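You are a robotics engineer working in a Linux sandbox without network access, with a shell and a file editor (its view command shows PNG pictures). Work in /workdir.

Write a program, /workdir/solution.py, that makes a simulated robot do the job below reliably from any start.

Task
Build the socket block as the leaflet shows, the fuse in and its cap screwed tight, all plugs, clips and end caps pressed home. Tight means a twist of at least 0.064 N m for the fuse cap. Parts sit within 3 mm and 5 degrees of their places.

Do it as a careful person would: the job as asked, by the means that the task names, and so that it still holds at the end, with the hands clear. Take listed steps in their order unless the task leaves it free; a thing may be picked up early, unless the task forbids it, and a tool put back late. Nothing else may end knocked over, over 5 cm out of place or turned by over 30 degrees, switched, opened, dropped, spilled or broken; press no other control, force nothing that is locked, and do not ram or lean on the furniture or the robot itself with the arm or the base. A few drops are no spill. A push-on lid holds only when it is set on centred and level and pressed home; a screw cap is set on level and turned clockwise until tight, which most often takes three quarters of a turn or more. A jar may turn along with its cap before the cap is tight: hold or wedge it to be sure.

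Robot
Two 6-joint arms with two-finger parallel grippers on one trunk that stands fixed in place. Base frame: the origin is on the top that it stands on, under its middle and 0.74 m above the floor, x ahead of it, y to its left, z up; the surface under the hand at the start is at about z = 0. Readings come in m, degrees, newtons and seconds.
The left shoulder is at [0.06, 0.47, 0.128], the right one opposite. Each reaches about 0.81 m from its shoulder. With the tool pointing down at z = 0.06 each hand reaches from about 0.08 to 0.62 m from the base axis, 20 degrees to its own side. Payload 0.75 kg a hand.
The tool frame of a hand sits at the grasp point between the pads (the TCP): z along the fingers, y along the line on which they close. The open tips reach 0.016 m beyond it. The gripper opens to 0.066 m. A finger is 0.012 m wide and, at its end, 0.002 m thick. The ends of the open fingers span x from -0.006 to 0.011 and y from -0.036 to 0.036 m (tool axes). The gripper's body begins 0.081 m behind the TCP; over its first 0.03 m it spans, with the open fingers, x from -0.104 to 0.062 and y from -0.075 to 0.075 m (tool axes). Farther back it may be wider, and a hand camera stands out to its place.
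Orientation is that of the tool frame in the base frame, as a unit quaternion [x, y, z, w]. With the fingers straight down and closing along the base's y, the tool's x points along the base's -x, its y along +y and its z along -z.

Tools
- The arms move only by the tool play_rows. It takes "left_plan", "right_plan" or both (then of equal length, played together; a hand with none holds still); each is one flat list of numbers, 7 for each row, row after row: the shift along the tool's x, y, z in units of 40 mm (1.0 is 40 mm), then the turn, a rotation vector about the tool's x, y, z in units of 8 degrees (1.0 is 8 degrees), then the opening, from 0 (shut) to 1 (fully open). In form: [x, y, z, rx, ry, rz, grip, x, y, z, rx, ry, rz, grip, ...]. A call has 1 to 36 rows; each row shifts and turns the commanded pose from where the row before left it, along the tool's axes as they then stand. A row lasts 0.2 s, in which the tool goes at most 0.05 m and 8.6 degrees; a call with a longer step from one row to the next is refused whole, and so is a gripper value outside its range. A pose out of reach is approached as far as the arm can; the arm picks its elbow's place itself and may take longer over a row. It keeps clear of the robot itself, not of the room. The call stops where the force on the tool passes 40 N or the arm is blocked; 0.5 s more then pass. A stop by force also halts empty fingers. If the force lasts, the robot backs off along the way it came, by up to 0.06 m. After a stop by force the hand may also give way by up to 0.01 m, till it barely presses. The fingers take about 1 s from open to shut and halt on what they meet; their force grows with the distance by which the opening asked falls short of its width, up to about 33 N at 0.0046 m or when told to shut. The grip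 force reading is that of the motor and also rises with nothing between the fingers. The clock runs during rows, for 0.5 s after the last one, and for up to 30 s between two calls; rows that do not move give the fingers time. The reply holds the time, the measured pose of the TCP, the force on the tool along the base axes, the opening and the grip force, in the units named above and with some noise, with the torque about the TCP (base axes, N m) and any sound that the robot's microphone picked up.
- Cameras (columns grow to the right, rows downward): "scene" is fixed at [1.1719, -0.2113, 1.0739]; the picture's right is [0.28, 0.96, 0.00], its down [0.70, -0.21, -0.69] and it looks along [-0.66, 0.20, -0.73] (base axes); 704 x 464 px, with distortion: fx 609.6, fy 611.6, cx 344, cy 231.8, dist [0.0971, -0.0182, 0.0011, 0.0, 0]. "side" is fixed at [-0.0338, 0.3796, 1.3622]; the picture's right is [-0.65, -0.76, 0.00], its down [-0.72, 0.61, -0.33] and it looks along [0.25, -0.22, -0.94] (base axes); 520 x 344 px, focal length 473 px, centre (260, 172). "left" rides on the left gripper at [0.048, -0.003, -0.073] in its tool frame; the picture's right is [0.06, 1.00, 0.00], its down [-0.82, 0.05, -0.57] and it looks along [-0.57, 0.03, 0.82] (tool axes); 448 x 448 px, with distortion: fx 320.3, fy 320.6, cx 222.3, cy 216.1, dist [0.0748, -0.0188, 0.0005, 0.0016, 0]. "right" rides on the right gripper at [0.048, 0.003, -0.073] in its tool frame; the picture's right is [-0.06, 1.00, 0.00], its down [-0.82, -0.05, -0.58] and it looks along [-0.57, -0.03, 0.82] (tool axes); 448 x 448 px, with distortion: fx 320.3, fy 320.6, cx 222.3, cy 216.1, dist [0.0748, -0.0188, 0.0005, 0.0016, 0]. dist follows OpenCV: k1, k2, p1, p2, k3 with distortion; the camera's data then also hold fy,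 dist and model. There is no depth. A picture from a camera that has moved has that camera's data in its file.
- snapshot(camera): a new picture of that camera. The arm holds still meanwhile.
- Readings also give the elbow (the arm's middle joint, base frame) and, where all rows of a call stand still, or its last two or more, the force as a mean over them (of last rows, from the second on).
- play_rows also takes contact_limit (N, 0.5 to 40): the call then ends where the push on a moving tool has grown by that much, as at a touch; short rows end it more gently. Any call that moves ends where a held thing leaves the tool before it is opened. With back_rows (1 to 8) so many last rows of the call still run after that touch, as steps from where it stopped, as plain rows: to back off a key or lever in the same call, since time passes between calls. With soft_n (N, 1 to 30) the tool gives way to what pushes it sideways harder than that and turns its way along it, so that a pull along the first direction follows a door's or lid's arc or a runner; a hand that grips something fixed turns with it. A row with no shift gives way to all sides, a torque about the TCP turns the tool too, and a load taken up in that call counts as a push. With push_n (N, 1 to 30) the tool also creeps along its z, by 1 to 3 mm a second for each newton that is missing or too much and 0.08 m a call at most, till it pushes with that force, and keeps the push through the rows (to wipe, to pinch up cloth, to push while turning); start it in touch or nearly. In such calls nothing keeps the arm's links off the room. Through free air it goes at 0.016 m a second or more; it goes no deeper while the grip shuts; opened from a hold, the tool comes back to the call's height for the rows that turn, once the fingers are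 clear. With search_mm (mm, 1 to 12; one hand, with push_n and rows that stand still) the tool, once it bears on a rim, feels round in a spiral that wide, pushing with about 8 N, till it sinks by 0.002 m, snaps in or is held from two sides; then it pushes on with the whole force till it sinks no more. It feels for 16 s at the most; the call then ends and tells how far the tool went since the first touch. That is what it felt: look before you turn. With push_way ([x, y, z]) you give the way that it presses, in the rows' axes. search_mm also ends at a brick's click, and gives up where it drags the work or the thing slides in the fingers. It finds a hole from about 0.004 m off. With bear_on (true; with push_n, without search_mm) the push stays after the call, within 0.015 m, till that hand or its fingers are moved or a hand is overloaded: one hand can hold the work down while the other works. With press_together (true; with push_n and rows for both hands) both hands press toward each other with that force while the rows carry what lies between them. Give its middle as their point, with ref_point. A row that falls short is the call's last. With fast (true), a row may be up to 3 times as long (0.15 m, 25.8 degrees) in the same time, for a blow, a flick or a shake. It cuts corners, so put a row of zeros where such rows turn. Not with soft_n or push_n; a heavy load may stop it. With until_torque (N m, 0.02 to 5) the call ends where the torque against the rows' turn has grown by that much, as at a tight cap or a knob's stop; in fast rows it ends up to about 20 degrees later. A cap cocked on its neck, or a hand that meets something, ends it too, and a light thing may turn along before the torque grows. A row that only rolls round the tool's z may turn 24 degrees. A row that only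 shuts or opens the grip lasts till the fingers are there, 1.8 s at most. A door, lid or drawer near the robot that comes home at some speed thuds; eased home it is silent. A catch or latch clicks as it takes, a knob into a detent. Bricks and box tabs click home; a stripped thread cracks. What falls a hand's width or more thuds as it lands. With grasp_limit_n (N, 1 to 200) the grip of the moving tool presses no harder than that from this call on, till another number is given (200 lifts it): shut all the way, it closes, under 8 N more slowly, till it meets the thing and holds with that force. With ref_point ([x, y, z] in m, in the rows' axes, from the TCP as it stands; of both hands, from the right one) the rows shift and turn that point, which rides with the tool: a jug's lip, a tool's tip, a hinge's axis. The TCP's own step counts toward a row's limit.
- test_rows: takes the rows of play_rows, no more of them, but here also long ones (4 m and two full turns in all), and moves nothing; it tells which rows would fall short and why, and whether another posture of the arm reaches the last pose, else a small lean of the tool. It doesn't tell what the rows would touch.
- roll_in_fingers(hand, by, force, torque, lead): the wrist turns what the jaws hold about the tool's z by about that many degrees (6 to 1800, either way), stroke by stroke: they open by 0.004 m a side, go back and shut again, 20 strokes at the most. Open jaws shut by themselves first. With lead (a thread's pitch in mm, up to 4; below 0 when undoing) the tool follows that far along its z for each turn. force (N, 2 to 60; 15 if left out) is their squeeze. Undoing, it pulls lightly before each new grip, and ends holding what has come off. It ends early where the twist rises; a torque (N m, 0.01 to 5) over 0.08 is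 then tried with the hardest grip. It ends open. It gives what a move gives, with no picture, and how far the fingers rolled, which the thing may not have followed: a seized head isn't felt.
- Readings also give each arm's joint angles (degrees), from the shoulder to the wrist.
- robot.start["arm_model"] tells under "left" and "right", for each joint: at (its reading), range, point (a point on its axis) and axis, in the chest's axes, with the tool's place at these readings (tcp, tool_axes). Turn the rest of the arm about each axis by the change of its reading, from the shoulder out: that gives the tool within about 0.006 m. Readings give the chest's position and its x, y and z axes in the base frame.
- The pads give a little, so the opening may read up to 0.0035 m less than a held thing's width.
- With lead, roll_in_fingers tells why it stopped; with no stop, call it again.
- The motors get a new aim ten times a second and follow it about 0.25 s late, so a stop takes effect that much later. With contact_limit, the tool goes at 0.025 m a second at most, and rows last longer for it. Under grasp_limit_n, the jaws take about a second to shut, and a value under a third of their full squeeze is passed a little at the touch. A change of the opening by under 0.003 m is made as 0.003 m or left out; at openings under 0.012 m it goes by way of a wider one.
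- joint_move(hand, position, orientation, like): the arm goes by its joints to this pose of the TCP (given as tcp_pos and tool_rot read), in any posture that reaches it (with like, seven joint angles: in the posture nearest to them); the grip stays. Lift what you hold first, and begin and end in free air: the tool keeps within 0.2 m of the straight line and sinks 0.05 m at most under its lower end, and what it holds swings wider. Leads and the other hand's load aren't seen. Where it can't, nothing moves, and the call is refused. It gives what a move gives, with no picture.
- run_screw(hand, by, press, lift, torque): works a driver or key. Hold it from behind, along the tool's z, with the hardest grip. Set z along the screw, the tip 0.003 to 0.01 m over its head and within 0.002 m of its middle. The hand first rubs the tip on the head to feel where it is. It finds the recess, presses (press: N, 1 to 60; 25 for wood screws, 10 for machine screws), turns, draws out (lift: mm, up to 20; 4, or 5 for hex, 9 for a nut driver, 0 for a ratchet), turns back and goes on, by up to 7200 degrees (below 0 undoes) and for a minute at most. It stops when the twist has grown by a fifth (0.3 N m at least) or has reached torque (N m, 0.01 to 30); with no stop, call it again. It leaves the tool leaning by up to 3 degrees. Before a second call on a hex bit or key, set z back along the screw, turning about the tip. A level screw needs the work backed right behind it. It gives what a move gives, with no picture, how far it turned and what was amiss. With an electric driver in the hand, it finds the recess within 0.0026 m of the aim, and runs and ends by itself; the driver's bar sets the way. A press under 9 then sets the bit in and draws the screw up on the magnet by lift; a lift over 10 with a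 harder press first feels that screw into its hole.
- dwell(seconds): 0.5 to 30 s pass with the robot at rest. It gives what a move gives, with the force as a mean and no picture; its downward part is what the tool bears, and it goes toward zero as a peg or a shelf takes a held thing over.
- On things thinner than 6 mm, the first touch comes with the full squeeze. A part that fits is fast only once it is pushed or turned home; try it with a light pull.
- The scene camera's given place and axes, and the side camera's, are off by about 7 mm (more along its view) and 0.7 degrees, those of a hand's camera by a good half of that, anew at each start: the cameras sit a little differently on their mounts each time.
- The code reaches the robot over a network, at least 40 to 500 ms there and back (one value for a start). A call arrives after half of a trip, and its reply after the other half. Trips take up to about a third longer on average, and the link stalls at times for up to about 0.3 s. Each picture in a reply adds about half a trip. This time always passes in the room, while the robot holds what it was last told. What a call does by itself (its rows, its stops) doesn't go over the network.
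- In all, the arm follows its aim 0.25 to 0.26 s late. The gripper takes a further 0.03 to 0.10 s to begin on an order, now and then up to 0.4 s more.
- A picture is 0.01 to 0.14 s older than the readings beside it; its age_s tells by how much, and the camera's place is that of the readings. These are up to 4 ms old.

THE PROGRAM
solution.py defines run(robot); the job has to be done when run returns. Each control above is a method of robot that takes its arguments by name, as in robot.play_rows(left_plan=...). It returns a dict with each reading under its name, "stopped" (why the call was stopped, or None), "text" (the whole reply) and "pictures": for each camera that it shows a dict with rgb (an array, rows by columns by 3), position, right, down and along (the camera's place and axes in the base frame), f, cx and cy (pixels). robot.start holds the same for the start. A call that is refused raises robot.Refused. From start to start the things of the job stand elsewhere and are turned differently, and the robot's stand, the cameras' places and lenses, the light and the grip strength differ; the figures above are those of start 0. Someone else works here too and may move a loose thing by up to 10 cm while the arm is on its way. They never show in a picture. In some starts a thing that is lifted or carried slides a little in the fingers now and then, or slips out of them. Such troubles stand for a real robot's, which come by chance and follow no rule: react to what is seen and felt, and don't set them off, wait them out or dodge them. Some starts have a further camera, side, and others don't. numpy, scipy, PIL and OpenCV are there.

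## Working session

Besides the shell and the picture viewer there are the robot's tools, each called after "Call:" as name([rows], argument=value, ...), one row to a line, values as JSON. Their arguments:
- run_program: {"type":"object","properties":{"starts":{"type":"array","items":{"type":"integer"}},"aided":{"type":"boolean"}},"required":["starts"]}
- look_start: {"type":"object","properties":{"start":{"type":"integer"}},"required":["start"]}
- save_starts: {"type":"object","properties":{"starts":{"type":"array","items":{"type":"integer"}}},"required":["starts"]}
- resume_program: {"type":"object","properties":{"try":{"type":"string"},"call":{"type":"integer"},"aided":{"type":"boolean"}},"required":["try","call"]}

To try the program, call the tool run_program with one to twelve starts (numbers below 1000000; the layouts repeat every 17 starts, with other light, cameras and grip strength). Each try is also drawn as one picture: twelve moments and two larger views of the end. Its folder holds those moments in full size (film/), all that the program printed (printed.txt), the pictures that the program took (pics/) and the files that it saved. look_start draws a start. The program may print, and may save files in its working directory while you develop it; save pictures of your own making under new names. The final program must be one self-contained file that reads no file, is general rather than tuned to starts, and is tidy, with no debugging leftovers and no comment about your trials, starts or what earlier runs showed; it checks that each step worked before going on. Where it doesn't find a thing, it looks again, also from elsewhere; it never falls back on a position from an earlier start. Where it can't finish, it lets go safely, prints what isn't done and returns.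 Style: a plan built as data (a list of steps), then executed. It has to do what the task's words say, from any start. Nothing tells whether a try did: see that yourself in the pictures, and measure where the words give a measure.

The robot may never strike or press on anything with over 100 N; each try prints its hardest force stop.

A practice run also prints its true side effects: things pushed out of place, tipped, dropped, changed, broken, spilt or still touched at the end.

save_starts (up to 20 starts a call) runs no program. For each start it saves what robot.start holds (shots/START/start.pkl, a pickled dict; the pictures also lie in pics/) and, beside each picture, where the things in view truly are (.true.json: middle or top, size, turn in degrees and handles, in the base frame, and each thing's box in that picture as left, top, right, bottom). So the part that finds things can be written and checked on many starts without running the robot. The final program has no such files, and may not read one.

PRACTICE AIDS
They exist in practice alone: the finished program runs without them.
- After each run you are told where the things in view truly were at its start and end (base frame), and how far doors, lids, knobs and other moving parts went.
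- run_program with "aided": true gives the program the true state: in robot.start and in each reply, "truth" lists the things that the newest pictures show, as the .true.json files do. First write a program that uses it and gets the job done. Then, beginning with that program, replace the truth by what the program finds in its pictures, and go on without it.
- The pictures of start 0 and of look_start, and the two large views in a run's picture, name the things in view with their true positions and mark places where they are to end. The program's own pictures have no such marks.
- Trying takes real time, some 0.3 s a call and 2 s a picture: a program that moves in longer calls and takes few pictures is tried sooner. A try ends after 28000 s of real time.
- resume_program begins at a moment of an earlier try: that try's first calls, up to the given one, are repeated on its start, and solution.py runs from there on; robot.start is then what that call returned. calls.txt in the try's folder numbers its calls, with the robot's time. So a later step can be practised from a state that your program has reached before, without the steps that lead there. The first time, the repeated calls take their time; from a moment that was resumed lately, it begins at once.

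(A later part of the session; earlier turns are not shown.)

```bash
cd /workdir && cat src/k_job.py
```

```text
# ---------------------------------------------------------------- the job

NEEDS = {"press": Needs(8, 58), "slide": Needs(25, 52), "drop": Needs(45, 30), "screw": Needs(4, 40)}


class Step(collections.namedtuple("Step", "action part carrier place aside clear", defaults=(None, None, 0.0, 12.0))):
    """One step: place is the part's final pose in its carrier's frame; it comes from clear above, and from aside along the rail."""

    @property
    def key(self):
        return self.part, self.place[1, 3]


def seat(x, y, z, yaw):
    return shift(x, y, z) @ turn(EZ, yaw)


MODULES = ("switch module", "white outlet", "grey outlet", "red outlet", "charger module", "data module")
PLAN = [
    Step("find", "kit"),
    Step("press", "end cap", "rail", seat(0, 160.3, 33.9, 90), 2.5, 14),
    *(Step("slide", name, "rail", seat(0, 125 - 50 * k, 38, -90)) for k, name in enumerate(MODULES)),
    Step("press", "end cap", "rail", seat(0, -160.3, 33.9, 90), -2.5, 14),
    Step("drop", "fuse", "switch module", FUSE_SEATED),
    Step("screw", "fuse cap", "switch module", seat(10.2, 0, 30, 0)),
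    Step("press", "clip", "rail", seat(47, 75, 27.9, 90)),
    Step("press", "clip", "rail", seat(47, -75, 27.9, 90)),
    Step("press", "outlet tester", "white outlet", seat(0, 0, 41, 90)),
    Step("press", "plug timer", "grey outlet", seat(0, 0, 37.1, 90)),
    Step("press", "phone charger", "red outlet", seat(0, 0, 38.8, 90)),
    Step("press", "purple stick", "charger module", seat(-12, 0, 40, 90)),
    Step("press", "pink stick", "charger module", seat(12, 0, 36.8, 90)),
    Step("press", "teal stick", "data module", seat(-12, 0, 38.6, 90)),
    Step("press", "white stick", "data module", seat(12, 0, 42.7, 90)),
]
# The parts, in the order in which they are easiest to tell from one another.
KIT = ("red outlet", "charger module", "data module", "outlet tester", "switch module", "white outlet", "grey outlet", "plug timer", "end cap",
       "end cap", "phone charger", "teal stick", "pink stick", "purple stick", "white stick", "clip", "clip", "fuse cap", "fuse")
TRACK, MOUTH = seat(0, 0, 38, -90), -175.1
ON_TRACK, IN_SEAT = spread(1.0, 2.0, 0.3, 0.3, 0.3, 1.2), spread(1.5, 1.5, 2.5, 2, 2, 2)
MISSES = np.stack(np.meshgrid(np.arange(-4, 4.1, 0.2), np.arange(-4, 4.1, 0.2), indexing="ij"), -1)
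CAP_GRASP = pose(DOWN, (0, 0, 14.2)) @ shift(x=-1.5)
# The twist in N m that the wrist must read for the cap to count as tight, the joint's own friction included.
TIGHT = 0.135
WIGGLE = np.array([(0, 0, 0, 1.5 * np.cos(a), 0.6 * np.sin(a), 1.5 * np.sin(a)) for a in np.arange(8) * np.pi / 2] + [np.zeros(6)])


def alike(kind, T):
    """The poses that are the same as T to this kind of part."""
    return [T @ turn(EZ, spin) @ pose(S) for S in kind.same for spin in (range(0, 360, 30) if kind.is_round else (0,))]


def nearest(kind, T, other):
    """The pose that is the same as T to this kind of part, and turned most like another."""
    T = min(alike(kind, T), key=lambda A: norm(gap(A, other)[3:]))
    return T @ turn(EZ, heading((inv(T) @ other)[:3, 0])) if kind.is_round else T


class Job(Hands):
    """The steps of the leaflet. Each action looks how far its step has got, and does what is left."""

    def __init__(self, robot):
        super().__init__(robot)
        self.parts = [Part(name) for name in KIT]
        self.named("fuse").T = FUSE_STORED
        self.chosen, self.pops, self.unheard = {}, 0, 0

    def named(self, name):
        return next((part for part in self.parts if part.name == name), None)

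    def home(self, step):
        return (self.rail if step.carrier == "rail" else self.named(step.carrier).T) @ step.place

    def choose(self, step):
        """The part for a step: of the loose ones of its kind, the one that is easiest to bring."""
        if step.key not in self.chosen:
            parts = [part for part in self.parts if part.name == step.part and part not in self.chosen.values()]
            goals = alike(parts[0].kind, self.home(step))
            costs = [1e3 if part.T is None or len(parts) == 1 else Planner(self, part, goals, NEEDS[step.action]).plan()[0] for part in parts]
            part = self.chosen[step.key] = parts[int(np.argmin(costs))]
            part.carrier, part.place = self.named(step.carrier), step.place
        return self.chosen[step.key]

    def error(self, step):
        """How far a step's part is from its home: across, in height, and in turn; and the whole step to it."""
        part = self.choose(step)
        error = gap(part.T, nearest(part.kind, self.home(step), part.T))
        return norm(error[:2]), error[2], norm(error[3:]), error

    def is_in(self, step, P):
        """Whether the tip of the step's part is in its slot with the part at this pose."""
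        kind = KINDS[step.part]
        tip, home = (0, 0, -kind.half[2] - kind.tip * (not kind.is_round)), nearest(kind, self.home(step), P)
        error = apply(P, tip) - apply(home, tip)
        return norm(error[:2]) < 5.5 - 2 * kind.is_round and -4 < error[2] < 0.72 * kind.tip and norm(gap(P, home)[3:]) < 25

    def recall(self, step):
        """The step's part; one that was lost is searched for, and may turn out to be in its place."""
        part = self.choose(step)
        if part.T is None and self.holder(part) is None:
            self.observe(part)
            _, height, turned, error = self.error(step)
            if part.kind.stands:
                part.placed = abs(error[0]) < 3.5 and abs(height) < 3 and turned < 8 and MOUTH < part.T[1, 3] < 135
            else:
                part.placed = self.is_in(step, part.T)
        return part

    def refit(self, part, views):
        """Fits a part that sits in the block to pictures; returns whether they show it."""
        if part.kind.stands:
            y = (part.place if part.fast else inv(self.rail) @ part.T)[1, 3]
            cov, starts = ON_TRACK, [self.rail @ shift(y=y + dy) @ TRACK for dy in ((0, -1.5, 1.5) if part.fast else (0, -3.5, 3.5, -7, 7))]
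        else:
            cov, starts = IN_SEAT, [shift(0, y, z) @ part.T for y, z in ((0, 0), (0, 4), (0, -4), (3, 0), (-3, 0))]
        evidences, blockers = self.evidence(part, views)
        found = max((Sighting(part.kind, T, evidences, blockers, (6, 4, 3, 2), cov).node for T in starts),
                    key=lambda node: node.support - node.expected * (0.4 + 0.008 * norm(gap(node.T, starts[0])[:3])))
        log("measure", part.name, gap(found.T, part.T), f"edges {found.share:.2f}/{found.expected:.0f}", "at", (inv(self.rail) @ found.T)[:3, 3], f"{heading(found.T[:3, 0]):.1f}", "rail", gap(self.rail, np.eye(4))[[0, 1, 5]])
        shots("measure", views, [(part.kind.shape, found.T)])
        if found.share < 0.62 or part.fast and norm(gap(found.T, starts[0])[:2]) > 4:
            return False
        change = found.T @ inv(part.T)
        for other in self.resting():
            if other is part or other.placed and other.carrier is part:
                other.T = change @ other.T
        return True

    def measure(self, part):
        """Looks at a part that sits in the block, from more sides if need be; returns whether it is there."""
        for views in self.circle(part.T[:3, 3], 190, (-50, 50, 0, 110)):
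            if len(views) > 1 and self.refit(part, views):
                return True
        return False

    def check(self, step):
        """Measures how far a placed part is from its home; raises if it is neither seen there nor known to be fast."""
        part = self.choose(step)
        if not self.measure(part) and not part.fast:
            part.lose(part.T)
            raise Trouble(f"the {part.name} is not in its place")
        log("RESULT", part.name, part.fast, self.error(step)[3])
        return self.error(step)

    def find(self, _):
        """Surveys the table until the whole kit is found; what stays hidden is sought again when its turn comes."""
        for _ in range(3):
            missing = [part for part in self.parts if part.T is None]
            if missing:
                self.find_all(missing, self.survey())
            log("missing", [part.name for part in self.parts if part.T is None])

    def aim(self, step):
        """Brings a part over its home and measures it there with both cameras; returns the arm and the part's goal."""
        part = self.choose(step)
        if part.carrier and self.holder(part) is None:
            self.measure(part.carrier)
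        for _ in range(3):
            arm, goal = self.fetch(part, alike(part.kind, self.home(step)), NEEDS[step.action])
            self.carry(arm, shift(z=part.kind.tip + step.clear) @ goal)
            views = self.watch(arm)
            self.inspect(arm, views, exact=True)
            if part.carrier:
                self.refit(part.carrier, views)
            goal = nearest(part.kind, self.home(step), arm.load)
            if norm(gap(goal, arm.load)[3:]) < 25 and not np.isnan(arm.solve(goal @ part.grasp)).any():
                return arm, goal
        raise Trouble(f"the {part.name} does not come to lie right in a hand")

    def enter(self, arm, T, forces, aside=0.0):
        """Feels for the opening over the tool's pose T, and raises if there is none; the part comes down from aside."""
        chance, part, snaps = np.exp(-0.5 * (MISSES ** 2).sum(-1) / 0.8 ** 2), arm.held, arm.snaps
        depth = part.kind.tip
        arm.follow(arm.line(shift(0, aside, gap(arm.tool, T)[2]) @ T, 10))
        arm.follow(arm.line(shift(0, aside, depth + 3) @ T, 10))
        for _ in range(10):
            best = np.unravel_index(cv2.GaussianBlur(chance, (0, 0), 3).argmax(), chance.shape)
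            rim = shift(*MISSES[best], depth) @ T
            if not arm.settle(shift(z=1.8) @ rim, 0.4, 6, (1, 1, 3)):
                break
            log("  hover", MISSES[best], gap(arm.tool, shift(z=depth) @ T))
            for k, force in enumerate(forces):
                arm.follow([arm.solve(shift(z=min(gap(arm.tool, rim)[2], 0.5) - 1.5) @ rim)], force=-force * EZ)
                error = gap(arm.tool, shift(z=depth) @ T)
                log("  feel", force, error, arm.reply[arm.hand + "_ft_force"])
                if error[2] < -max(2.8, 0.3 * depth * (not part.kind.is_round)) or arm.snaps > snaps:
                    return
                if k >= 3 and error[2] > -1.5:
                    break
            chance *= 1 - 0.85 * np.exp(-0.5 * ((MISSES - error[:2]) ** 2).sum(-1) / 0.6 ** 2)
            arm.follow(arm.line(shift(z=2.5 - error[2]) @ arm.tool), force=np.zeros(3))
            self.check_grasp(arm)
        part.leads *= 0.3
        raise Trouble(f"the {part.name} finds no way into its place")

    def push(self, arm, T, snaps):
        """Presses straight down to the tool's pose T, harder wherever it sticks, until more than these snaps are heard."""
        T, force, relief = pose(T, (*arm.tool[:2, 3], T[2, 3])), 10.0, np.zeros(3)
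        for _ in range(18):
            before = gap(arm.tool, T)
            drift = before[:3] * (1, 1, 0)
            if arm.snaps > snaps or force > 34 or before[2] < -3 or norm(drift) > 3.2:
                break
            q = arm.solve(shift(z=before[2]) @ T)
            back = -3 * unit(drift) * max(norm(drift) - 0.5, 0)
            if arm.bear_down(q + WIGGLE if force > 23 else [q], back + relief - force * EZ):
                break
            felt = self.calibration.base[:3, :3] @ arm.reply[arm.hand + "_ft_force"]
            log("  push", round(force), gap(arm.tool, T), felt, relief[:2], f"bend {q[2]:.0f}")
            relief += 0.6 * felt * (1, 1, 0) * (norm(felt) > 29) * np.clip(1 - 6 / norm(felt[:2]), 0, 1)
            force += 3.3 * (before[2] - gap(arm.tool, T)[2] < 2)
        arm.follow([arm.q], force=-5 * EZ)
        return arm.snaps > snaps

    def tamp(self, step):
        """Presses a part that stands in its place home with the shut fingertips; returns whether it snapped."""
        part = self.choose(step)
        top = part.T[:3, 3] + part.kind.shape.hi[:, 2].max() * EZ
        yaws, leans = np.array(list(itertools.product(range(0, 360, 15), (0, 15, -15)))).T
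        tools = np.array([pose(R, top) for R in spins(2, yaws) @ spins(1, leans) @ DOWN]) @ shift(-PAD_MIDDLE, 0, -TIP)
        ends = shift(z=-max(self.error(step)[1], 0)) @ tools
        room = room_of(ends, np.zeros(len(ends)), 0.0, self.obstacles(but=[part]))
        q = np.array([arm.solve(shift(z=20) @ tools) for arm in self.arms])
        cost = posture_cost(q) + strain(q, NEEDS["press"]) + np.abs(leans) / 6 + np.where(room > 0.5, 0.5 * np.maximum(6 - room, 0), np.inf)
        if not np.isfinite(cost.min()):
            raise Trouble(f"no hand can press the {part.name} home")
        a, k = np.unravel_index(cost.argmin(), cost.shape)
        arm, snaps = self.arms[a], self.arms[a].snaps
        self.park(arm.partner)
        arm.grip(0)
        self.travel(arm, q[a, k], 2)
        self.glance(arm)
        arm.follow(arm.line(shift(z=3) @ tools[k]))
        arm.settle(shift(z=2) @ tools[k], 0.5, 5, (1, 1, 3))
        arm.follow(arm.line(shift(z=-0.5) @ tools[k]), force=-3 * EZ)
        log("tamp", part.name, arm.hand, gap(arm.tool, tools[k]))
        snapped = self.push(arm, ends[k], snaps)
        part.T = shift(z=min(gap(arm.tool, tools[k])[2], 0)) @ part.T
        self.withdraw(arm)
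        return snapped

    def leave(self, step, arm):
        """Lets go of a part in its slot, where a pull would lift the light rail; raises if the pictures show it outside."""
        part = arm.held
        if not part.fast:
            self.inspect(arm, [self.glance(a) for a in (arm, arm.partner) if not a.parked], exact=True)
            log("seen", gap(arm.load, nearest(part.kind, self.home(step), arm.load)))
            if not self.is_in(step, arm.load):
                raise Trouble(f"the {part.name} does not go in")
        part.placed, part.retries = True, 0
        self.release(arm)

    def press(self, step):
        part = self.recall(step)
        if not part.placed:
            arm, goal = self.aim(step)
            snaps = arm.snaps
            self.enter(arm, goal @ part.grasp, (0, 2, 4, 7, 10, 13), step.aside)
            part.fast = self.push(arm, goal @ part.grasp, snaps)
            log("pressed", part.name, part.fast, gap(arm.load, goal))
            self.leave(step, arm)
        while part.placed:
            across, height, _, _ = self.check(step)
            if part.carrier and across > 2 and self.measure(part.carrier):
                height = self.check(step)[1]
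            if part.fast and height < 2.2 + min(part.retries, 2):
                return
            if part.retries >= 4 or not (part.fast or self.is_in(step, part.T)):
                part.placed = part.fast
                break
            part.retries += 1
            part.fast |= self.tamp(step) or self.error(step)[1] < 1.2
        raise Trouble(f"the {part.name} does not go home")

    def drop(self, step):
        part = self.recall(step)
        if not part.placed:
            arm, goal = self.aim(step)
            T = goal @ part.grasp
            self.enter(arm, T, (0, 1, 2, 3, 3, 3))
            for height, force in itertools.product((12, 0), (1, 2, 3, None)):
                error = gap(arm.tool, shift(z=height) @ T)
                log("  sink", force, error)
                if norm(error[:2]) > 2.5 or force is None and error[2] > 2.5:
                    raise Trouble(f"the {part.name} does not go in")
                if force and error[2] > 2:
                    arm.follow(arm.line(shift(z=height) @ T, 4), force=-force * EZ)
            part.placed = True
            self.release(arm)
            part.T = goal
        self.measure(part.carrier)
        across, height, _, _ = self.check(step)
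        if across > 3 or abs(height) > 3:
            part.lose(part.T)
            raise Trouble(f"the {part.name} is not down in its holder")
        part.fast = True

    def orbit(self, arm, home, degrees, force=None):
        """Turns the tool clockwise round the cap's axis; returns the twist that the wrist is left with, in N m."""
        part = arm.held
        P = shift(z=max(arm.load[2, 3] - home[2, 3] - 0.5 * (force is not None), -0.5)) @ nearest(part.kind, home, arm.load)
        tools = [P @ turn(EZ, -a) @ part.grasp for a in np.linspace(0, degrees, int(abs(degrees) / 7) + 2)[1:]]
        if arm.follow(self.calibration.solve(arm, np.array(tools)), 2, force):
            raise Trouble(f"the {arm.hand} hand met something")
        return -arm.reading[:3, 2] @ arm.reply[arm.hand + "_moment"]

    def stroke(self, arm, home, way):
        """Turns the cap as far as the wrist rolls, clockwise if way is 1, and grips it anew; returns whether it was tight."""
        part, taut = arm.held, [False]
        while way * arm.q[5] < 135 + 25 * taut[-1]:
            degrees = way * (6 if taut[-1] else 20)
            twist = self.orbit(arm, home, degrees, -2 * EZ)
            log("  twist", round(twist, 2), gap(arm.load, home)[:3])
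            part.turned += degrees
            taut.append(way > 0 and twist > TIGHT)
            if sum(taut[-4:]) >= 3:
                return True
        arm.relax()
        P = shift(z=np.clip(arm.load[2, 3] - home[2, 3], 0, 3)) @ nearest(part.kind, home, arm.tool @ inv(CAP_GRASP))
        arm.grip(arm.width + 9)
        part.grasp = CAP_GRASP
        arm.follow(arm.line(P @ CAP_GRASP))
        self.orbit(arm, home, -150 * way - arm.q[5])
        P = pose(nearest(part.kind, home, arm.load), P[:3, 3])
        arm.settle(P @ CAP_GRASP, 0.6)
        arm.grip(0)
        part.grasp = pinched(part.kind, inv(P) @ arm.tool)
        return False

    def set_on(self, step):
        """Sets the cap level on its neck; returns the arm that holds it."""
        arm, goal = self.aim(step)
        T = goal @ arm.held.grasp
        arm.follow(arm.line(shift(z=9) @ T, 5))
        arm.settle(shift(z=7) @ T, 0.4, 8, (1, 1, 3))
        for force in (0, 2, 4):
            arm.follow(arm.line(T, 3), force=-force * EZ)
        log("set on", gap(arm.load, goal))
        if gap(arm.load, goal)[2] > 6:
            arm.held.leads *= 0.3
            raise Trouble(f"the {arm.held.name} does not go on its neck")
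        arm.held.placed, arm.held.turned = True, 0
        return arm

    def screw(self, step):
        part = self.recall(step)
        if part.placed:
            self.check(step)
        arm = self.retake(part, part.T, NEEDS["screw"]) if part.placed else self.set_on(step)
        try:
            tight = any(self.stroke(arm, self.home(step), 1) for _ in range(8))
        except Slip:
            part.T, part.placed = shift(z=1) @ self.home(step), True
            raise
        if not tight or part.turned < 270:
            for _ in range(2 if tight else 5):
                self.stroke(arm, self.home(step), -1)
            part.placed = False
            raise Trouble(f"the {part.name} does not take its thread")
        arm.relax()
        self.release(arm)
        part.T, part.fast, part.retries = self.home(step), True, part.retries + 1
        self.measure(part.carrier)
        across, height, _, _ = self.check(step)
        if max(across - 0.8, height) > 1.2 + part.retries:
            raise Trouble(f"the {part.name} is not down on its neck")

    def retake(self, part, goal, needs, later=None):
        """Takes a part that sits in the block in a grasp that serves up to the goal; returns the arm."""
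        cost, arm, grasp = Holds(self, part, grasps_of(part.kind), [goal], needs, later).direct()
        log("direct", cost, arm.hand)
        if not np.isfinite(cost):
            raise Trouble(f"no hand can take hold of the {part.name}")
        self.take(arm, part, grasp)
        return arm

    def along(self, arm):
        """Where the module in the hand is, across the rail and along it."""
        return (inv(self.rail) @ arm.load)[:2, 3]

    def on_rail(self, arm, x, y, z=-0.5, yaw=0.0):
        """The tool's pose for the module in the hand to be there, turned about the middle of its front."""
        front = arm.held.kind.half[0]
        return self.rail @ shift(x, y + front, z) @ turn(EZ, yaw) @ shift(y=-front) @ TRACK @ arm.held.grasp

    def advance(self, arm, x, y, force, yaw=0.0):
        """Slides the module in the hand over the floor of the rail; returns by how much it lags."""
        way = np.sign(y - self.along(arm)[1])
        stopped = arm.follow(arm.line(self.on_rail(arm, x, y, yaw=yaw), 7), 1, way * force * EY - 1.5 * EZ)
        log("  slide to", round(y, 1), round(x, 1), force, gap(arm.tool, self.on_rail(arm, x, y, 0, yaw)), arm.reply[arm.hand + "_ft_force"])
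        if stopped or gap(arm.tool, self.on_rail(arm, x, y, 0))[2] > 4:
            raise Trouble(f"the {arm.held.name} is jammed")
        return way * (y - self.along(arm)[1])

    def regrasp(self, arm):
        """Lets the module lie down flat on the pad, and takes it anew."""
        part = arm.held
        arm.relax()
        arm.grip(arm.width + 6)
        level = self.rail @ shift(*self.along(arm)) @ turn(EZ, heading((inv(self.rail) @ arm.load)[:3, 1])) @ TRACK
        found = Sighting(part.kind, level, *self.evidence(part, [self.glance(arm)]), (8, 5, 3, 2), spread(2, 2, 0.1, 0.1, 0.1, 2))
        arm.grip(0)
        before, part.grasp = part.grasp, pinched(part.kind, inv(found.T) @ arm.tool)
        log("regrasp", found, gap(inv(part.grasp), inv(before)), f"width {arm.width:.1f}", "rail", gap(self.rail, np.eye(4))[[0, 1, 5]], f"bend {arm.q[2]:.0f}")

    def thread(self, arm):
        """Leads the module under the rail's lips with one corner first, draws it against that side and turns it straight."""
        part = arm.held
        for side in (-1, 1, -1, 1):
            x, yaw = -4 * side, 7 * side
            arm.follow(arm.line(self.on_rail(arm, x, MOUTH - 7, 2, yaw)))
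            arm.settle(self.on_rail(arm, x, MOUTH - 6, 1.5, yaw), 0.6, 4, (1, 2, 2))
            for force in (0.5, 2, 3):
                if gap(arm.tool, self.on_rail(arm, x, MOUTH, 0))[2] > 0.3:
                    arm.follow(arm.line(self.on_rail(arm, x, MOUTH - 5, -1, yaw)), force=-force * EZ)
            log("  on pad", round(x, 1), gap(arm.tool, self.on_rail(arm, x, MOUTH, 0, yaw)))
            for across, along, turned in ((1, 2, 1), (-0.8, 3.5, 1), (-0.8, 6, 0.45), (-0.4, 10, 0)):
                self.advance(arm, across * x, MOUTH + along, 0.5, turned * yaw)
            if self.advance(arm, 0, MOUTH + 14, 1) < 6:
                return
            self.advance(arm, self.along(arm)[0], MOUTH - 5, 0.5)
        part.placed = self.along(arm)[1] > MOUTH
        self.release(arm)
        raise Trouble(f"the {part.name} does not go under the rail's lips")

    def shove(self, arm, end):
        """Slides the module in the hand along the rail, as far towards the end as the arm goes with ease, and lets it go."""
        stops = np.linspace(self.along(arm)[1], end, 60)
        tools = np.array([self.on_rail(arm, 0, y) for y in stops])
        bends = np.nan_to_num(arm.solve(np.array([tools, tools @ shift(z=-30)]))[..., 2]).min(0)
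        end = end if bends.min() > min(28, bends[0] - 2) else stops[np.cumsum(bends < min(34, bends[0] - 1)) == 0][-1]
        force = 1.0
        while force < 4.3 and self.along(arm)[1] < end - 0.8:
            here = self.along(arm)[1]
            lag = self.advance(arm, 0, min(end, here + 25), force)
            force += 0.7 * (lag > 3.5 or end - here < 4.5)
        arm.relax()
        self.release(arm)

    def slide(self, step):
        part, end = self.recall(step), step.place[1, 3] + 1
        for _ in range(6):
            if part.placed:
                lag = 1 - self.check(step)[3][1]
                if lag < 1.7:
                    part.fast = True
                    return
                arm = self.retake(part, shift(y=min(lag, 60)) @ part.T, NEEDS["slide"], self.home(step))
            else:
                arm, entry = self.fetch(part, [self.rail @ shift(y=MOUTH - 9) @ TRACK], NEEDS["slide"], self.home(step))
                self.lower(arm, entry)
                part.placed = True
                self.regrasp(arm)
            if self.along(arm)[1] < MOUTH + 1:
                self.thread(arm)
            self.shove(arm, end)
        raise Trouble(f"the {part.name} does not slide home")

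    def recover(self):
        """Lifts the hands clear after a step went wrong; what is in its place is let go first."""
        for arm in sorted(self.arms, key=lambda a: -a.tool[2, 3]):
            if arm.held is not None and arm.held.placed:
                self.release(arm)
            elif not arm.parked and arm.tool[2, 3] < 130:
                arm.follow(arm.line(shift(z=30) @ arm.tool, 6), force=np.zeros(3))

    def perform(self, step):
        """Tries a step until it is done; returns what stands in its way if it cannot be."""
        failures, trouble = 0, None
        for _ in range(20):
            try:
                if trouble:
                    self.recover()
                for arm in self.arms:
                    if arm.held is not None and failures in (3, 5):
                        self.set_aside(arm)
                getattr(self, step.action)(step)
                return None
            except Exception as caught:
                log("TROUBLE", repr(caught), "" if isinstance(caught, Trouble) else __import__("traceback").format_exc())
                trouble = caught
                failures += not isinstance(caught, Slip)
            if failures == 8:
                break
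        return trouble

    def mend(self, done):
        """Presses parts home again if one was heard to pop out and not to snap back, the likeliest first."""
        arm, pressed = self.arms[0], [step for step in done[::-1] if step.action == "press"]
        popped, self.pops = arm.sounds["pop"] > self.pops, arm.sounds["pop"]
        for step in sorted(pressed, key=lambda s: s.part != "end cap") if popped else ():
            if arm.snaps + self.unheard < len(pressed):
                log("MEND", step.part, dict(arm.sounds))
                part = self.choose(step)
                part.fast, part.retries = False, 0
                trouble = self.perform(step)
                if trouble:
                    return trouble
        self.unheard = len(pressed) - arm.snaps
        return None

    def clear(self):
        """Leaves what the hands hold on the table, and takes them away from the block."""
            self.recover()
        for arm in self.arms:
            if arm.held is not None:
                    self.set_aside(arm)
        for arm in self.arms:
                self.park(arm)


def run(robot):
    job = Job(robot)
    for k, step in enumerate(PLAN):
        log("=== step", k - 1, step.part, "t", job.arms[0].reply["time"])
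        trouble = job.perform(step) or job.mend(PLAN[:k + 1])
        log("saved", save(job, f"s{k - 1}"), dict(job.arms[0].sounds))
        if trouble:
            log("FAILED", step.part, trouble)
            job.clear()
            print(f"Stopped because {trouble}. Not done:", ", ".join(f"{left.action} {left.part}" for left in PLAN[k:]))
            return
    job.clear()
    print("The socket block is built.")
```

```bash
cd /workdir && cat src/g_find.py
```

```text
# ---------------------------------------------------------------- finding parts

# A tint is (log red/green, log blue/green, log brightness) in a picture that is balanced on the board's wood.
# A colour runs through three tints, from shade to glare, with a spread in hue and one in brightness.
COLOURS = {
    "table": ((-0.1, -0.12, 4.8), (-0.1, -0.11, 5.1), (-0.1, -0.11, 5.25), 0.03, 0.12),
    "board": ((0.24, -0.31, 4.5), (0.23, -0.32, 4.84), (0.22, -0.32, 4.95), 0.03, 0.12),
    "pine": ((0.27, -0.49, 4.12), (0.19, -0.39, 5.08), (0.13, -0.28, 5.3), 0.03, 0.12),
    "metal": ((0.03, -0.05, 4.7), (0, 0, 5.4), (-0.06, 0.09, 5.66), 0.03, 0.12),
    "seam": ((-0.1, -0.11, 4.9), (0.2, -0.3, 4.8), (0.02, -0.04, 5.3), 0.04, 0.25),
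    "black": ((0.19, -0.24, 3.56), (0, 0, 4.17), (0.02, -0.02, 4.54), 0.035, 0.2),
    "grey": ((0.07, -0.09, 4.14), (0.02, -0.04, 4.7), (-0.01, 0, 5.12), 0.03, 0.12),
    "white": ((0.08, -0.12, 4.86), (0.01, -0.04, 5.4), (-0.02, 0, 5.55), 0.03, 0.12),
    "cream": ((0.11, -0.24, 4.71), (0.04, -0.14, 5.35), (0.02, -0.1, 5.45), 0.03, 0.2),
    "red": ((1.01, -0.38, 4.04), (0.89, -0.11, 4.8), (0.35, -0.05, 5.11), 0.05, 0.15),
    "blue": ((-0.16, 0.28, 3.99), (-0.42, 0.43, 4.77), (-0.09, 0.18, 5.05), 0.035, 0.17),
    "green": ((-0.38, -0.49, 3.94), (-0.48, -0.36, 4.74), (-0.17, -0.17, 5.1), 0.04, 0.13),
    "yellow": ((0.22, -1.58, 4.69), (0.17, -1.12, 4.96), (0.14, -0.7, 5.16), 0.035, 0.25),
    "orange": ((0.74, -1.17, 3.86), (0.54, -0.65, 4.49), (0.42, -0.43, 4.9), 0.045, 0.3),
    "purple": ((0.31, 0.18, 4.2), (0.35, 0.52, 4.3), (0.24, 0.47, 4.9), 0.035, 0.16),
    "pink": ((0.56, 0, 4.5), (0.6, 0.13, 4.75), (0.42, 0.16, 5.3), 0.035, 0.14),
    "teal": ((-0.8, -0.08, 4.2), (-0.7, 0, 4.8), (-0.35, -0.01, 5.05), 0.04, 0.16),
}
GROUNDS = ("table", "board", "pine", "metal", "seam")
SEAM, CLUTTER = 4, 5
# The tint that stands in for a pixel that is too bright for the camera.
BURNT = np.array([0.015, -0.07, 5.43])
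BINS = np.array([(-1.5, 0.03, 100), (-1.8, 0.03, 90), (2.8, 0.14, 21)])


def tints(rgb):
    rgb = rgb + 8
    return np.log(np.stack([rgb[..., 0] / rgb[..., 1], rgb[..., 2] / rgb[..., 1], rgb.mean(-1)], -1))


@functools.lru_cache(maxsize=None)
def density(colour):
    """How likely each bin is for a colour."""
    grid = np.stack(np.meshgrid(*(lo + step * (np.arange(n) + 0.5) for lo, step, n in BINS), indexing="ij"), -1).reshape(-1, 3)
    shade, plain, glare, hue, brightness = COLOURS[colour]
    sigmas, total = np.array([hue, hue, brightness]), 0
    for mean in [*np.linspace(shade, plain, 5), *np.linspace(plain, glare, 5)]:
        d2 = (((grid - mean) / sigmas) ** 2).sum(1)
        total = total + (1 + d2 / 8) ** -5.5 + 0.015 * (1 + d2 / 48) ** -5.5
    return (0.1 * total / sigmas.prod()).astype(np.float32)


@functools.lru_cache(maxsize=None)
def evidence_table(colour):
    """From -1 to 1 for each ground and bin: how much a pixel speaks for a part of this colour."""
    own = density(colour)
    rest = 0.15 * np.max([density(c) for c in COLOURS if c != colour and c not in GROUNDS], axis=0) + 1.0
    table, board, pine, metal, seam = (density(ground) for ground in GROUNDS)
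    rows = []
    for behind in (table, board + 0.1 * pine, pine + 0.1 * board, metal, seam + 0.3 * (table + board + pine)):
        rows.append((own - 2 * behind - 0.4 * rest) / (own + 2 * behind + rest))
    return np.array(rows + [np.minimum(rows[0], 0.2) * 0.5], np.float32)


def silhouette(view, solid, mask, value):
    """Paints a solid's outline into the mask."""
    points = solid.points
    if norm(solid.hi - solid.lo) > 120:
        points = np.concatenate([np.linspace(a, b, 12) for a, b in itertools.combinations(points, 2)])
    pixels, depth = view.project(points)
    pixels = pixels[depth > 12]
    if len(pixels) > 2:
        cv2.fillConvexPoly(mask, cv2.convexHull(np.round(np.clip(pixels, -2000, 2000) * 4).astype(np.int32)), value, cv2.LINE_8, 2)


def paint(view, rail, clutter, white):
    """Notes for each pixel what lies behind it on the bare bench, and its balanced colour; returns the balance."""
    ground = np.full((view.height, view.width), CLUTTER, np.uint8)
    for kind, solids in ((0, [TABLE]), (1, BOARD.solids[:1]), (2, BOARD.solids[1:]), (3, [s.at(rail) for s in RAIL.solids]), (CLUTTER, clutter)):
        for solid in solids:
            silhouette(view, solid, ground, kind)
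    sample = view.image[::4, ::4][((ground == 1) & (view.free > 0))[::4, ::4]]
    if len(sample):
        ratios = np.log((sample[:, :2] + 8) / (sample[:, 1:] + 8))
        sample = sample[((ratios > 0.03) & (ratios < 0.7)).all(1)]
    if len(sample) > 60:
        wood = np.median(sample, axis=0)
        share = 1.0 if white is None else len(sample) / (len(sample) + 1500)
        white = wood if white is None else wood ** share * white ** (1 - share)
    if white is not None:
        view.balance = np.float32((150, 118, 84) / white)
        burnt = view.image[..., :2].min(-1) > 248
        ground[burnt & ((ground == 0) | (ground == 2)) & (view.balance[1] < 0.86)] = CLUTTER
        tint = np.where(burnt[..., None], BURNT, tints(view.image * view.balance))
        index = np.clip((tint - BINS[:, 0]) / BINS[:, 1], 0, BINS[:, 2] - 1).astype(int)
        view.bins = np.ravel_multi_index(tuple(np.moveaxis(index, -1, 0)), tuple(BINS[:, 2].astype(int))).astype(np.int32)
    view.ground = np.where((cv2.morphologyEx(ground, cv2.MORPH_GRADIENT, np.ones((3, 3))) > 0) & (ground != CLUTTER), SEAM, ground)
    return white


class Evidence:
    """What a view says of one colour, leaving out what known bodies explain."""

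    def __init__(self, view, colour, known=()):
        self.view, self.colour = view, colour
        self.open = view.free.copy()
        for shape, T in (*known, *view.blockers):
            for solid in shape.solids:
                silhouette(view, solid.at(T), self.open, 0)
        self.map = evidence_table(colour)[view.ground, view.bins] * (self.open > 0)

    def outline(self):
        """A copy of the view whose picture is the evidence."""
        view = copy.copy(self.view)
        view.image = cv2.merge([cv2.GaussianBlur(100 * (1 + evidence_table(self.colour)[view.ground, view.bins]), (0, 0), 1.0)] * 3)
        return view

    def seen(self, point, radius):
        """The share of a ball round the point that the picture shows."""
        ring = point + radius * np.array([(0, 0, 0), (1, 0, 0), (-1, 0, 0), (0, 1, 0), (0, -1, 0)]) @ self.view.pose[:3, :3].T
        pixels, depth = self.view.project(ring)
        return float((self.view.shows(pixels) & (depth > 30)).mean())

    def cover(self, shape, T):
        """The sum of evidence within the body's outline, and the outline's area, in square millimetres."""
        mask = np.zeros(self.map.shape, np.uint8)
        for solid in shape.solids:
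            silhouette(self.view, solid.at(T), mask, 1)
        scale = (self.view.project(T[:3, 3])[1] / self.view.f[0]) ** 2
        return scale * float(self.map[mask > 0].sum()), scale * float((mask & self.open).sum())


SEARCH = np.stack(np.meshgrid(np.arange(-280, 330, 4.0), np.arange(-540, 552, 4.0), (8, 18, 30, 46, 75), indexing="ij"), -1)


def likely_spots(kind, evidences, count):
    """Places where several pictures agree on the part's colour, the strongest first."""
    total, weight = np.zeros(SEARCH.shape[:3], np.float32), np.zeros(SEARCH.shape[:3], np.float32)
    radius = 0.5 * np.sort(kind.half)[:2].mean()
    for e in evidences:
        if e.view.spots is None:
            pixels, depth = e.view.project(SEARCH)
            index = np.flatnonzero(e.view.shows(pixels) & (depth > 50) & (depth < 480))
            e.view.spots = index.astype(np.int32), pixels.reshape(-1, 2)[index].astype(np.float32), float(np.median(np.r_[depth.ravel()[index], 300]))
        index, pixels, depth = e.view.spots
        if len(index):
            blurred = cv2.GaussianBlur(np.dstack([e.map, e.open.astype(np.float32)]), (0, 0), radius * e.view.f[0] / depth)
            values = e.view.sample(pixels, blurred)
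            total.ravel()[index] += values[:, 0]
            weight.ravel()[index] += values[:, 1]
    merit = total / (weight + 1.0)
    flat, spots = merit.max(2), []
    for _ in range(count):
        i, j = np.unravel_index(flat.argmax(), flat.shape)
        if flat[i, j] < -0.05 + 0.15 * bool(spots):
            break
        spots.append(SEARCH[i, j, merit[i, j].argmax()])
        cv2.circle(flat, (int(j), int(i)), int((kind.half.max() + 8) / 4), -1, -1)
    return spots


def clearest(evidences, point, radius, count):
    """The pictures that show a place best, from differing sides."""
    rated = [(e.seen(point, radius) ** 2 / norm(e.view.pose[:3, 3] - point), e, unit(e.view.pose[:3, 3] - point)) for e in evidences]
    rated, chosen = [r for r in rated if r[0] > 0.3 / 600], []
    while rated and len(chosen) < count:
        best = max(rated, key=lambda r: r[0] * min([1] + [0.3 + 2 * norm(r[2] - c[2]) for c in chosen]))
        chosen.append(best)
        rated = [r for r in rated if r is not best]
    return [c[1] for c in chosen]


@functools.lru_cache(maxsize=None)
def box_attitudes():
    """Orientations of a box that differ in outline, and which of them lie flat on a face."""
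    ups = [(EX, True), (EY, True), (EZ, True)]
    for k in np.arange(40) + 0.5:
        z, a = k / 40, np.pi * (k * 0.618 % 1)
        ups.append((np.array([np.sqrt(1 - z * z) * np.cos(a), np.sqrt(1 - z * z) * np.sin(a), z]), False))
    for (a, b), tilt in itertools.product(itertools.permutations(np.eye(3), 2), (14, 30)):
        ups.append((np.cos(np.radians(tilt)) * a + np.sin(np.radians(tilt)) * b, False))
    found = [(rot(EZ, yaw) @ axes(up, (0.3, 0.5, 0.8)).T, flat) for up, flat in ups for yaw in (range(0, 180, 10) if flat else range(0, 360, 20))]
    return np.array([f[0] for f in found]), np.array([f[1] for f in found])


def rough_poses(kind, evidences, spot, count):
    """Poses of the part's body near a spot whose outlines best cover its colour in the pictures."""
    turns, flat = box_attitudes()
    pitch = max(1.2, norm(kind.half) / 11)
    inner, outer = int(norm(kind.half) / pitch) + 1, 9
    cells = pitch * np.array(list(itertools.product(range(-inner, inner + 1), repeat=2)), np.float32)
    offsets = pitch * np.array(list(itertools.product(range(-5, 6), range(-5, 6), range(-5, 6))))
    total = np.zeros((len(turns), len(offsets)), np.float32)
    for e in evidences:
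        frame = axes(spot - e.view.pose[:3, 3], EY)
        line = pitch * np.arange(-inner - outer, inner + outer + 1)
        plane = spot + line[:, None, None] * frame[:, 0] + line[None, :, None] * frame[:, 1]
        pixels, depth = e.view.project(plane)
        patch = e.view.sample(pixels, cv2.GaussianBlur(e.map, (0, 0), 0.4 * pitch * e.view.f[0] / depth.mean()))
        windows = np.lib.stride_tricks.sliding_window_view(patch, (2 * inner + 1,) * 2).reshape(-1, len(cells))
        edges = (frame.T @ turns)[:, :2] * kind.half
        normals = np.stack([-edges[:, 1], edges[:, 0]], -1)
        widths = np.abs(normals @ edges).sum(2) + 1e-6
        inside = (np.abs((normals / widths[:, :, None]).astype(np.float32) @ cells.T) <= 1).all(1)
        i, j = np.clip(np.round(offsets @ frame[:, :2] / pitch).astype(int) + outer, 0, 2 * outer).T
        total += (inside.astype(np.float32) @ windows.T)[:, i * (2 * outer + 1) + j]
    lowest = spot[2] + offsets[:, 2] - (np.abs(turns[:, 2]) @ kind.half)[:, None]
    total = np.where(lowest > -pitch, total * np.where(flat, 1.04, 1.0)[:, None], -np.inf)
    merits, poses = total.max(1), []
    for k in np.argsort(-merits)[:150]:
        boxy = turns[k] * kind.half ** 2 @ turns[k].T
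        if all(norm(boxy - other) > 0.12 * norm(kind.half) ** 2 * max(np.ptp(kind.half) / kind.half.max(), 0.1) for other, _ in poses):
            poses.append((boxy, pose(turns[k], spot + offsets[total[k].argmax()])))
        if len(poses) == count:
            break
    return [T for _, T in poses]


LOOSE, FLAT = spread(5, 5, 5, 10, 10, 10), spread(5, 5, 0.1, 0.1, 0.1, 10)
SURE = 10


def mark_contrast(kind, T, view, blockers):
    """How much brighter the bright points of the part's mark are than the dark ones, or 0 where they do not show."""
    points, eye = apply(T, kind.mark.reshape(-1, 3)), view.pose[:3, 3]
    pixels = view.project(points)[0]
    facing = unit(eye - points[0]) @ T[:3, 2] * np.sign(kind.mark[0, 0, 2])
    if facing < 0.3 or not view.shows(pixels).all() or hidden(points, eye, blockers).any():
        return 0.0
    mark, opposite = view.sample(pixels).reshape(2, -1).mean(1) + 8
    return float(np.clip(np.log(mark / opposite) - 0.15 * kind.is_round, -0.3, 0.3))


class Sighting:
    """A pose of a part, fitted to pictures and rated by them."""

    def __init__(self, kind, T, evidences, blockers, spans=(3, 2), cov=LOOSE):
        self.kind, self.node = kind, Node(T, cov)
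        self.traces = fit([(e.view, Node(e.view.pose), kind.shape, self.node) for e in evidences], spans, blockers)
        self.T = self.node.T
        covers = np.array([e.cover(kind.shape, self.T) for e in evidences])
        self.fill = 0.4 if kind.colour == "metal" else covers[:, 0].sum() / max(covers[:, 1].sum(), 1)
        self.edges = self.node.share
        self.quality = self.fill + 2 * self.edges
        self.merit = self.node.support - 0.4 * self.node.expected + 0.04 * covers[:, 0].sum()
        if kind.mark is not None:
            self.merit += 60 * sum(mark_contrast(kind, self.T, e.view, blockers) for e in evidences)


def outlined(kind, T, evidences, blockers):
    """The pose at which the part's body best follows the border of its colour."""
    node = Node(T, LOOSE)
    fit([(e.outline(), Node(e.view.pose), kind.hull, node) for e in evidences], (6, 4, 3), blockers)
    return node


def resting(kind, T):
    """The pose at which the part lies flat on the board or the table, if that is near T."""
    k = np.abs(T[2, :3]).argmax()
    up = T[:3, k] * np.sign(T[2, k])
    level = min((0.0, BOARD_TOP), key=lambda z: abs(z + kind.half[k] - T[2, 3]))
    if angle_between(up, EZ) < 12 and abs(level + kind.half[k] - T[2, 3]) < 4:
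        return pose(rotv(unit(np.cross(up, EZ)) * angle_between(up, EZ)) @ T[:3, :3], (*T[:2, 3], level + kind.half[k]))
    return None


def refined(kind, T, evidences, blockers, spans=(3, 2)):
    """A sighting near T; one that lies flat is preferred where it explains the pictures as well."""
    free = Sighting(kind, T, evidences, blockers, spans)
    flat = resting(kind, free.T)
    if flat is not None:
        flat = Sighting(kind, flat, evidences, blockers, spans, FLAT)
        if flat.merit > free.merit - 0.03 * free.node.expected:
            return flat
    return free


def weigh(kind, merits):
    """The best of the ways round that a part may lie, and its lead over each way as counted from it."""
    best, ways = int(np.argmax(merits)), kind.lookalikes
    others = [next((m for m, S in zip(merits, ways) if kind.agree(ways[best] @ R, S)), -np.inf) for R in ways]
    return best, np.minimum(merits[best] - np.array(others), 2 * SURE)


def is_sure(leads):
    return np.min(leads[1:], initial=np.inf) >= SURE


def identify(kind, T, evidences, blockers, leads=0):
    """The likeliest way round that the part lies in this place, given the leads of T over the other ways so far."""
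    tries = [Sighting(kind, T @ pose(R), evidences, blockers, (4, 3) if np.abs(np.abs(R) @ kind.half - kind.half).max() > 1 else (3,))
             if not kind.stands or R[2, 2] > 0 or abs(T[2, 2]) < 0.8 else None for R in kind.lookalikes]
    best, leads = weigh(kind, np.array([s.merit if s else -np.inf for s in tries]) - leads)
    found = refined(kind, tries[best].T, evidences, blockers)
    found.leads = leads
    return found


def examine(kind, evidences, spot, blockers):
    """The best sighting of a part near a spot."""
    chosen = clearest(evidences, spot, norm(kind.half), 5)
    if len(chosen) < 2:
        return None
    nodes = [outlined(kind, T, chosen, blockers) for T in rough_poses(kind, chosen, spot, 4)]
    best = max(nodes, key=lambda n: sum(e.cover(kind.hull, n.T)[0] for e in chosen) * (0.5 + n.share))
    return identify(kind, best.T, chosen, blockers)


def fuse_likeness(views, centres, axis):
    """From 0 to 1: how much the pictures show, at each of the centres, a short pale rod or the top of one that stands."""
    stands = abs(axis[2]) > 0.8
    if stands:
        inner, across = np.tile(16 * axis * np.sign(axis[2]), (4, 1)), np.array([rot(EZ, a) @ EX for a in (0, 45, 90, 135)])
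    else:
        inner, across = np.outer((-13, -6, 0, 6, 13, -20.5, 20.5), axis), unit(np.cross(axis, EZ))
    probes = np.stack([inner, inner - 5.7 * across, inner + 5.7 * across], 1)
    total, count = np.zeros(len(centres)), np.full(len(centres), 0.5)
    for view in views:
        seen = np.flatnonzero(view.shows(view.project(centres)[0]))
        if len(seen):
            rgb = view.sample(view.project(centres[seen, None, None] + probes)[0])
            ridge = np.minimum(2.5 * np.linalg.norm(rgb[:, :, :1] - rgb[:, :, 1:], axis=-1).min(-1) / (rgb.mean((2, 3)) + 60), 1)
            form = 0.7 * ridge.mean(1) ** 2 if stands else ridge[:, :5].mean(1) - 0.7 * ridge[:, 5:].mean(1)
            total[seen] += form * paleness(view, rgb[:, 1:4, 0].mean(1))
            count[seen] += 1
    return total / count


def paleness(view, rgb):
    return np.exp(-0.5 * ((tints(view.balance * rgb)[:, :2] - (0.02, -0.06)) ** 2).sum(1) / 0.09 ** 2)


def fuse_guesses(views, solids):
    """Poses in which the fuse may lie or stand on the solids or the table, the likeliest first."""
    plane = np.stack(np.meshgrid(np.arange(-280, 330, 2.0), np.arange(-540, 552, 2.0), 0), -1).reshape(-1, 3)
    places = np.concatenate([level[np.abs(clearance(level, solids, 7) - 3.5) < 1.8] for level in (plane + z * EZ for z in np.arange(3, 70, 2.5))])
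    guesses = []
    for rise, top, count, ways in ((0, 0, 8, [rot(EZ, a) @ EX for a in range(0, 180, 15)]), (13, 29, 40, [EZ])):
        pixels = (view.project(places + top * EZ)[0] for view in views)
        votes = sum(view.shows(p) * np.sign(paleness(view, view.sample(p)) - 0.2) for view, p in zip(views, pixels))
        centres = places[votes > 1] + rise * EZ
        for axis in ways:
            merits = fuse_likeness(views, centres, axis)
            guesses += [(merits[k], pose(axes(axis, (1, 1, 1)), centres[k])) for k in np.argsort(-merits)[:count]]
    return [T for _, T in sorted(guesses, key=lambda guess: -guess[0])]


def search_fuse(kind, views, known):
    """The best sighting of the fuse, which is too thin to be found by its colour, or None."""
    blockers = [*known, (BOARD, np.eye(4)), (RAIL, np.eye(4))]
    solids, evidences = [solid.at(T) for shape, T in blockers for solid in shape.solids], [Evidence(view, kind.colour) for view in views]
    labels = [apply(T, np.array([0, y, 22])) for shape, T in known for y in (-17, 17)]
    found = []

    def possible(T, taken):
        core = apply(T, np.outer(np.linspace(-13, 13, 7), EZ))
        return clearance(core, solids).min() > 0.5 and all(norm(T[:3, 3] - place) > 6 for place in labels + taken)

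    def sighted(T, blockers, spans):
        chosen = clearest(evidences, T[:3, 3], 16, 5)
        if len(chosen) > 1:
            sighting = Sighting(kind, T, chosen, blockers, spans)
            sighting.quality = 2 * sighting.edges + fuse_likeness(views, sighting.T[None, :3, 3], sighting.T[:3, 2])[0] - 0.5
            yield sighting

    for T in fuse_guesses(views, solids):
        if len(found) < 14 and possible(T, [s.T[:3, 3] for s in found if s.quality < 1.1]):
            found += [s for s in sighted(T, (), (4, 3, 2)) if possible(s.T, [])]
    for T in [FUSE_STORED] + [T @ FUSE_SEATED for shape, T in known if shape is KINDS["switch module"].shape]:
        found += [s for s in sighted(T, blockers, (3, 2)) if norm(gap(T, s.T)[:2]) < 2]
    return max(found, key=lambda s: s.quality, default=None)


def search(kind, views, known):
    """The best sighting of a part that is none of the known bodies, or None."""
    if kind is KINDS["fuse"]:
        return search_fuse(kind, views, known)
    evidences = [Evidence(view, kind.colour, known) for view in views]
    best = None
    for spot in likely_spots(kind, evidences, 4):
        found = examine(kind, evidences, spot, [*known, (BOARD, np.eye(4))])
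        if found and (best is None or found.quality > best.quality):
            best = found
        if best and best.quality > 2.1:
            break
    return best
```

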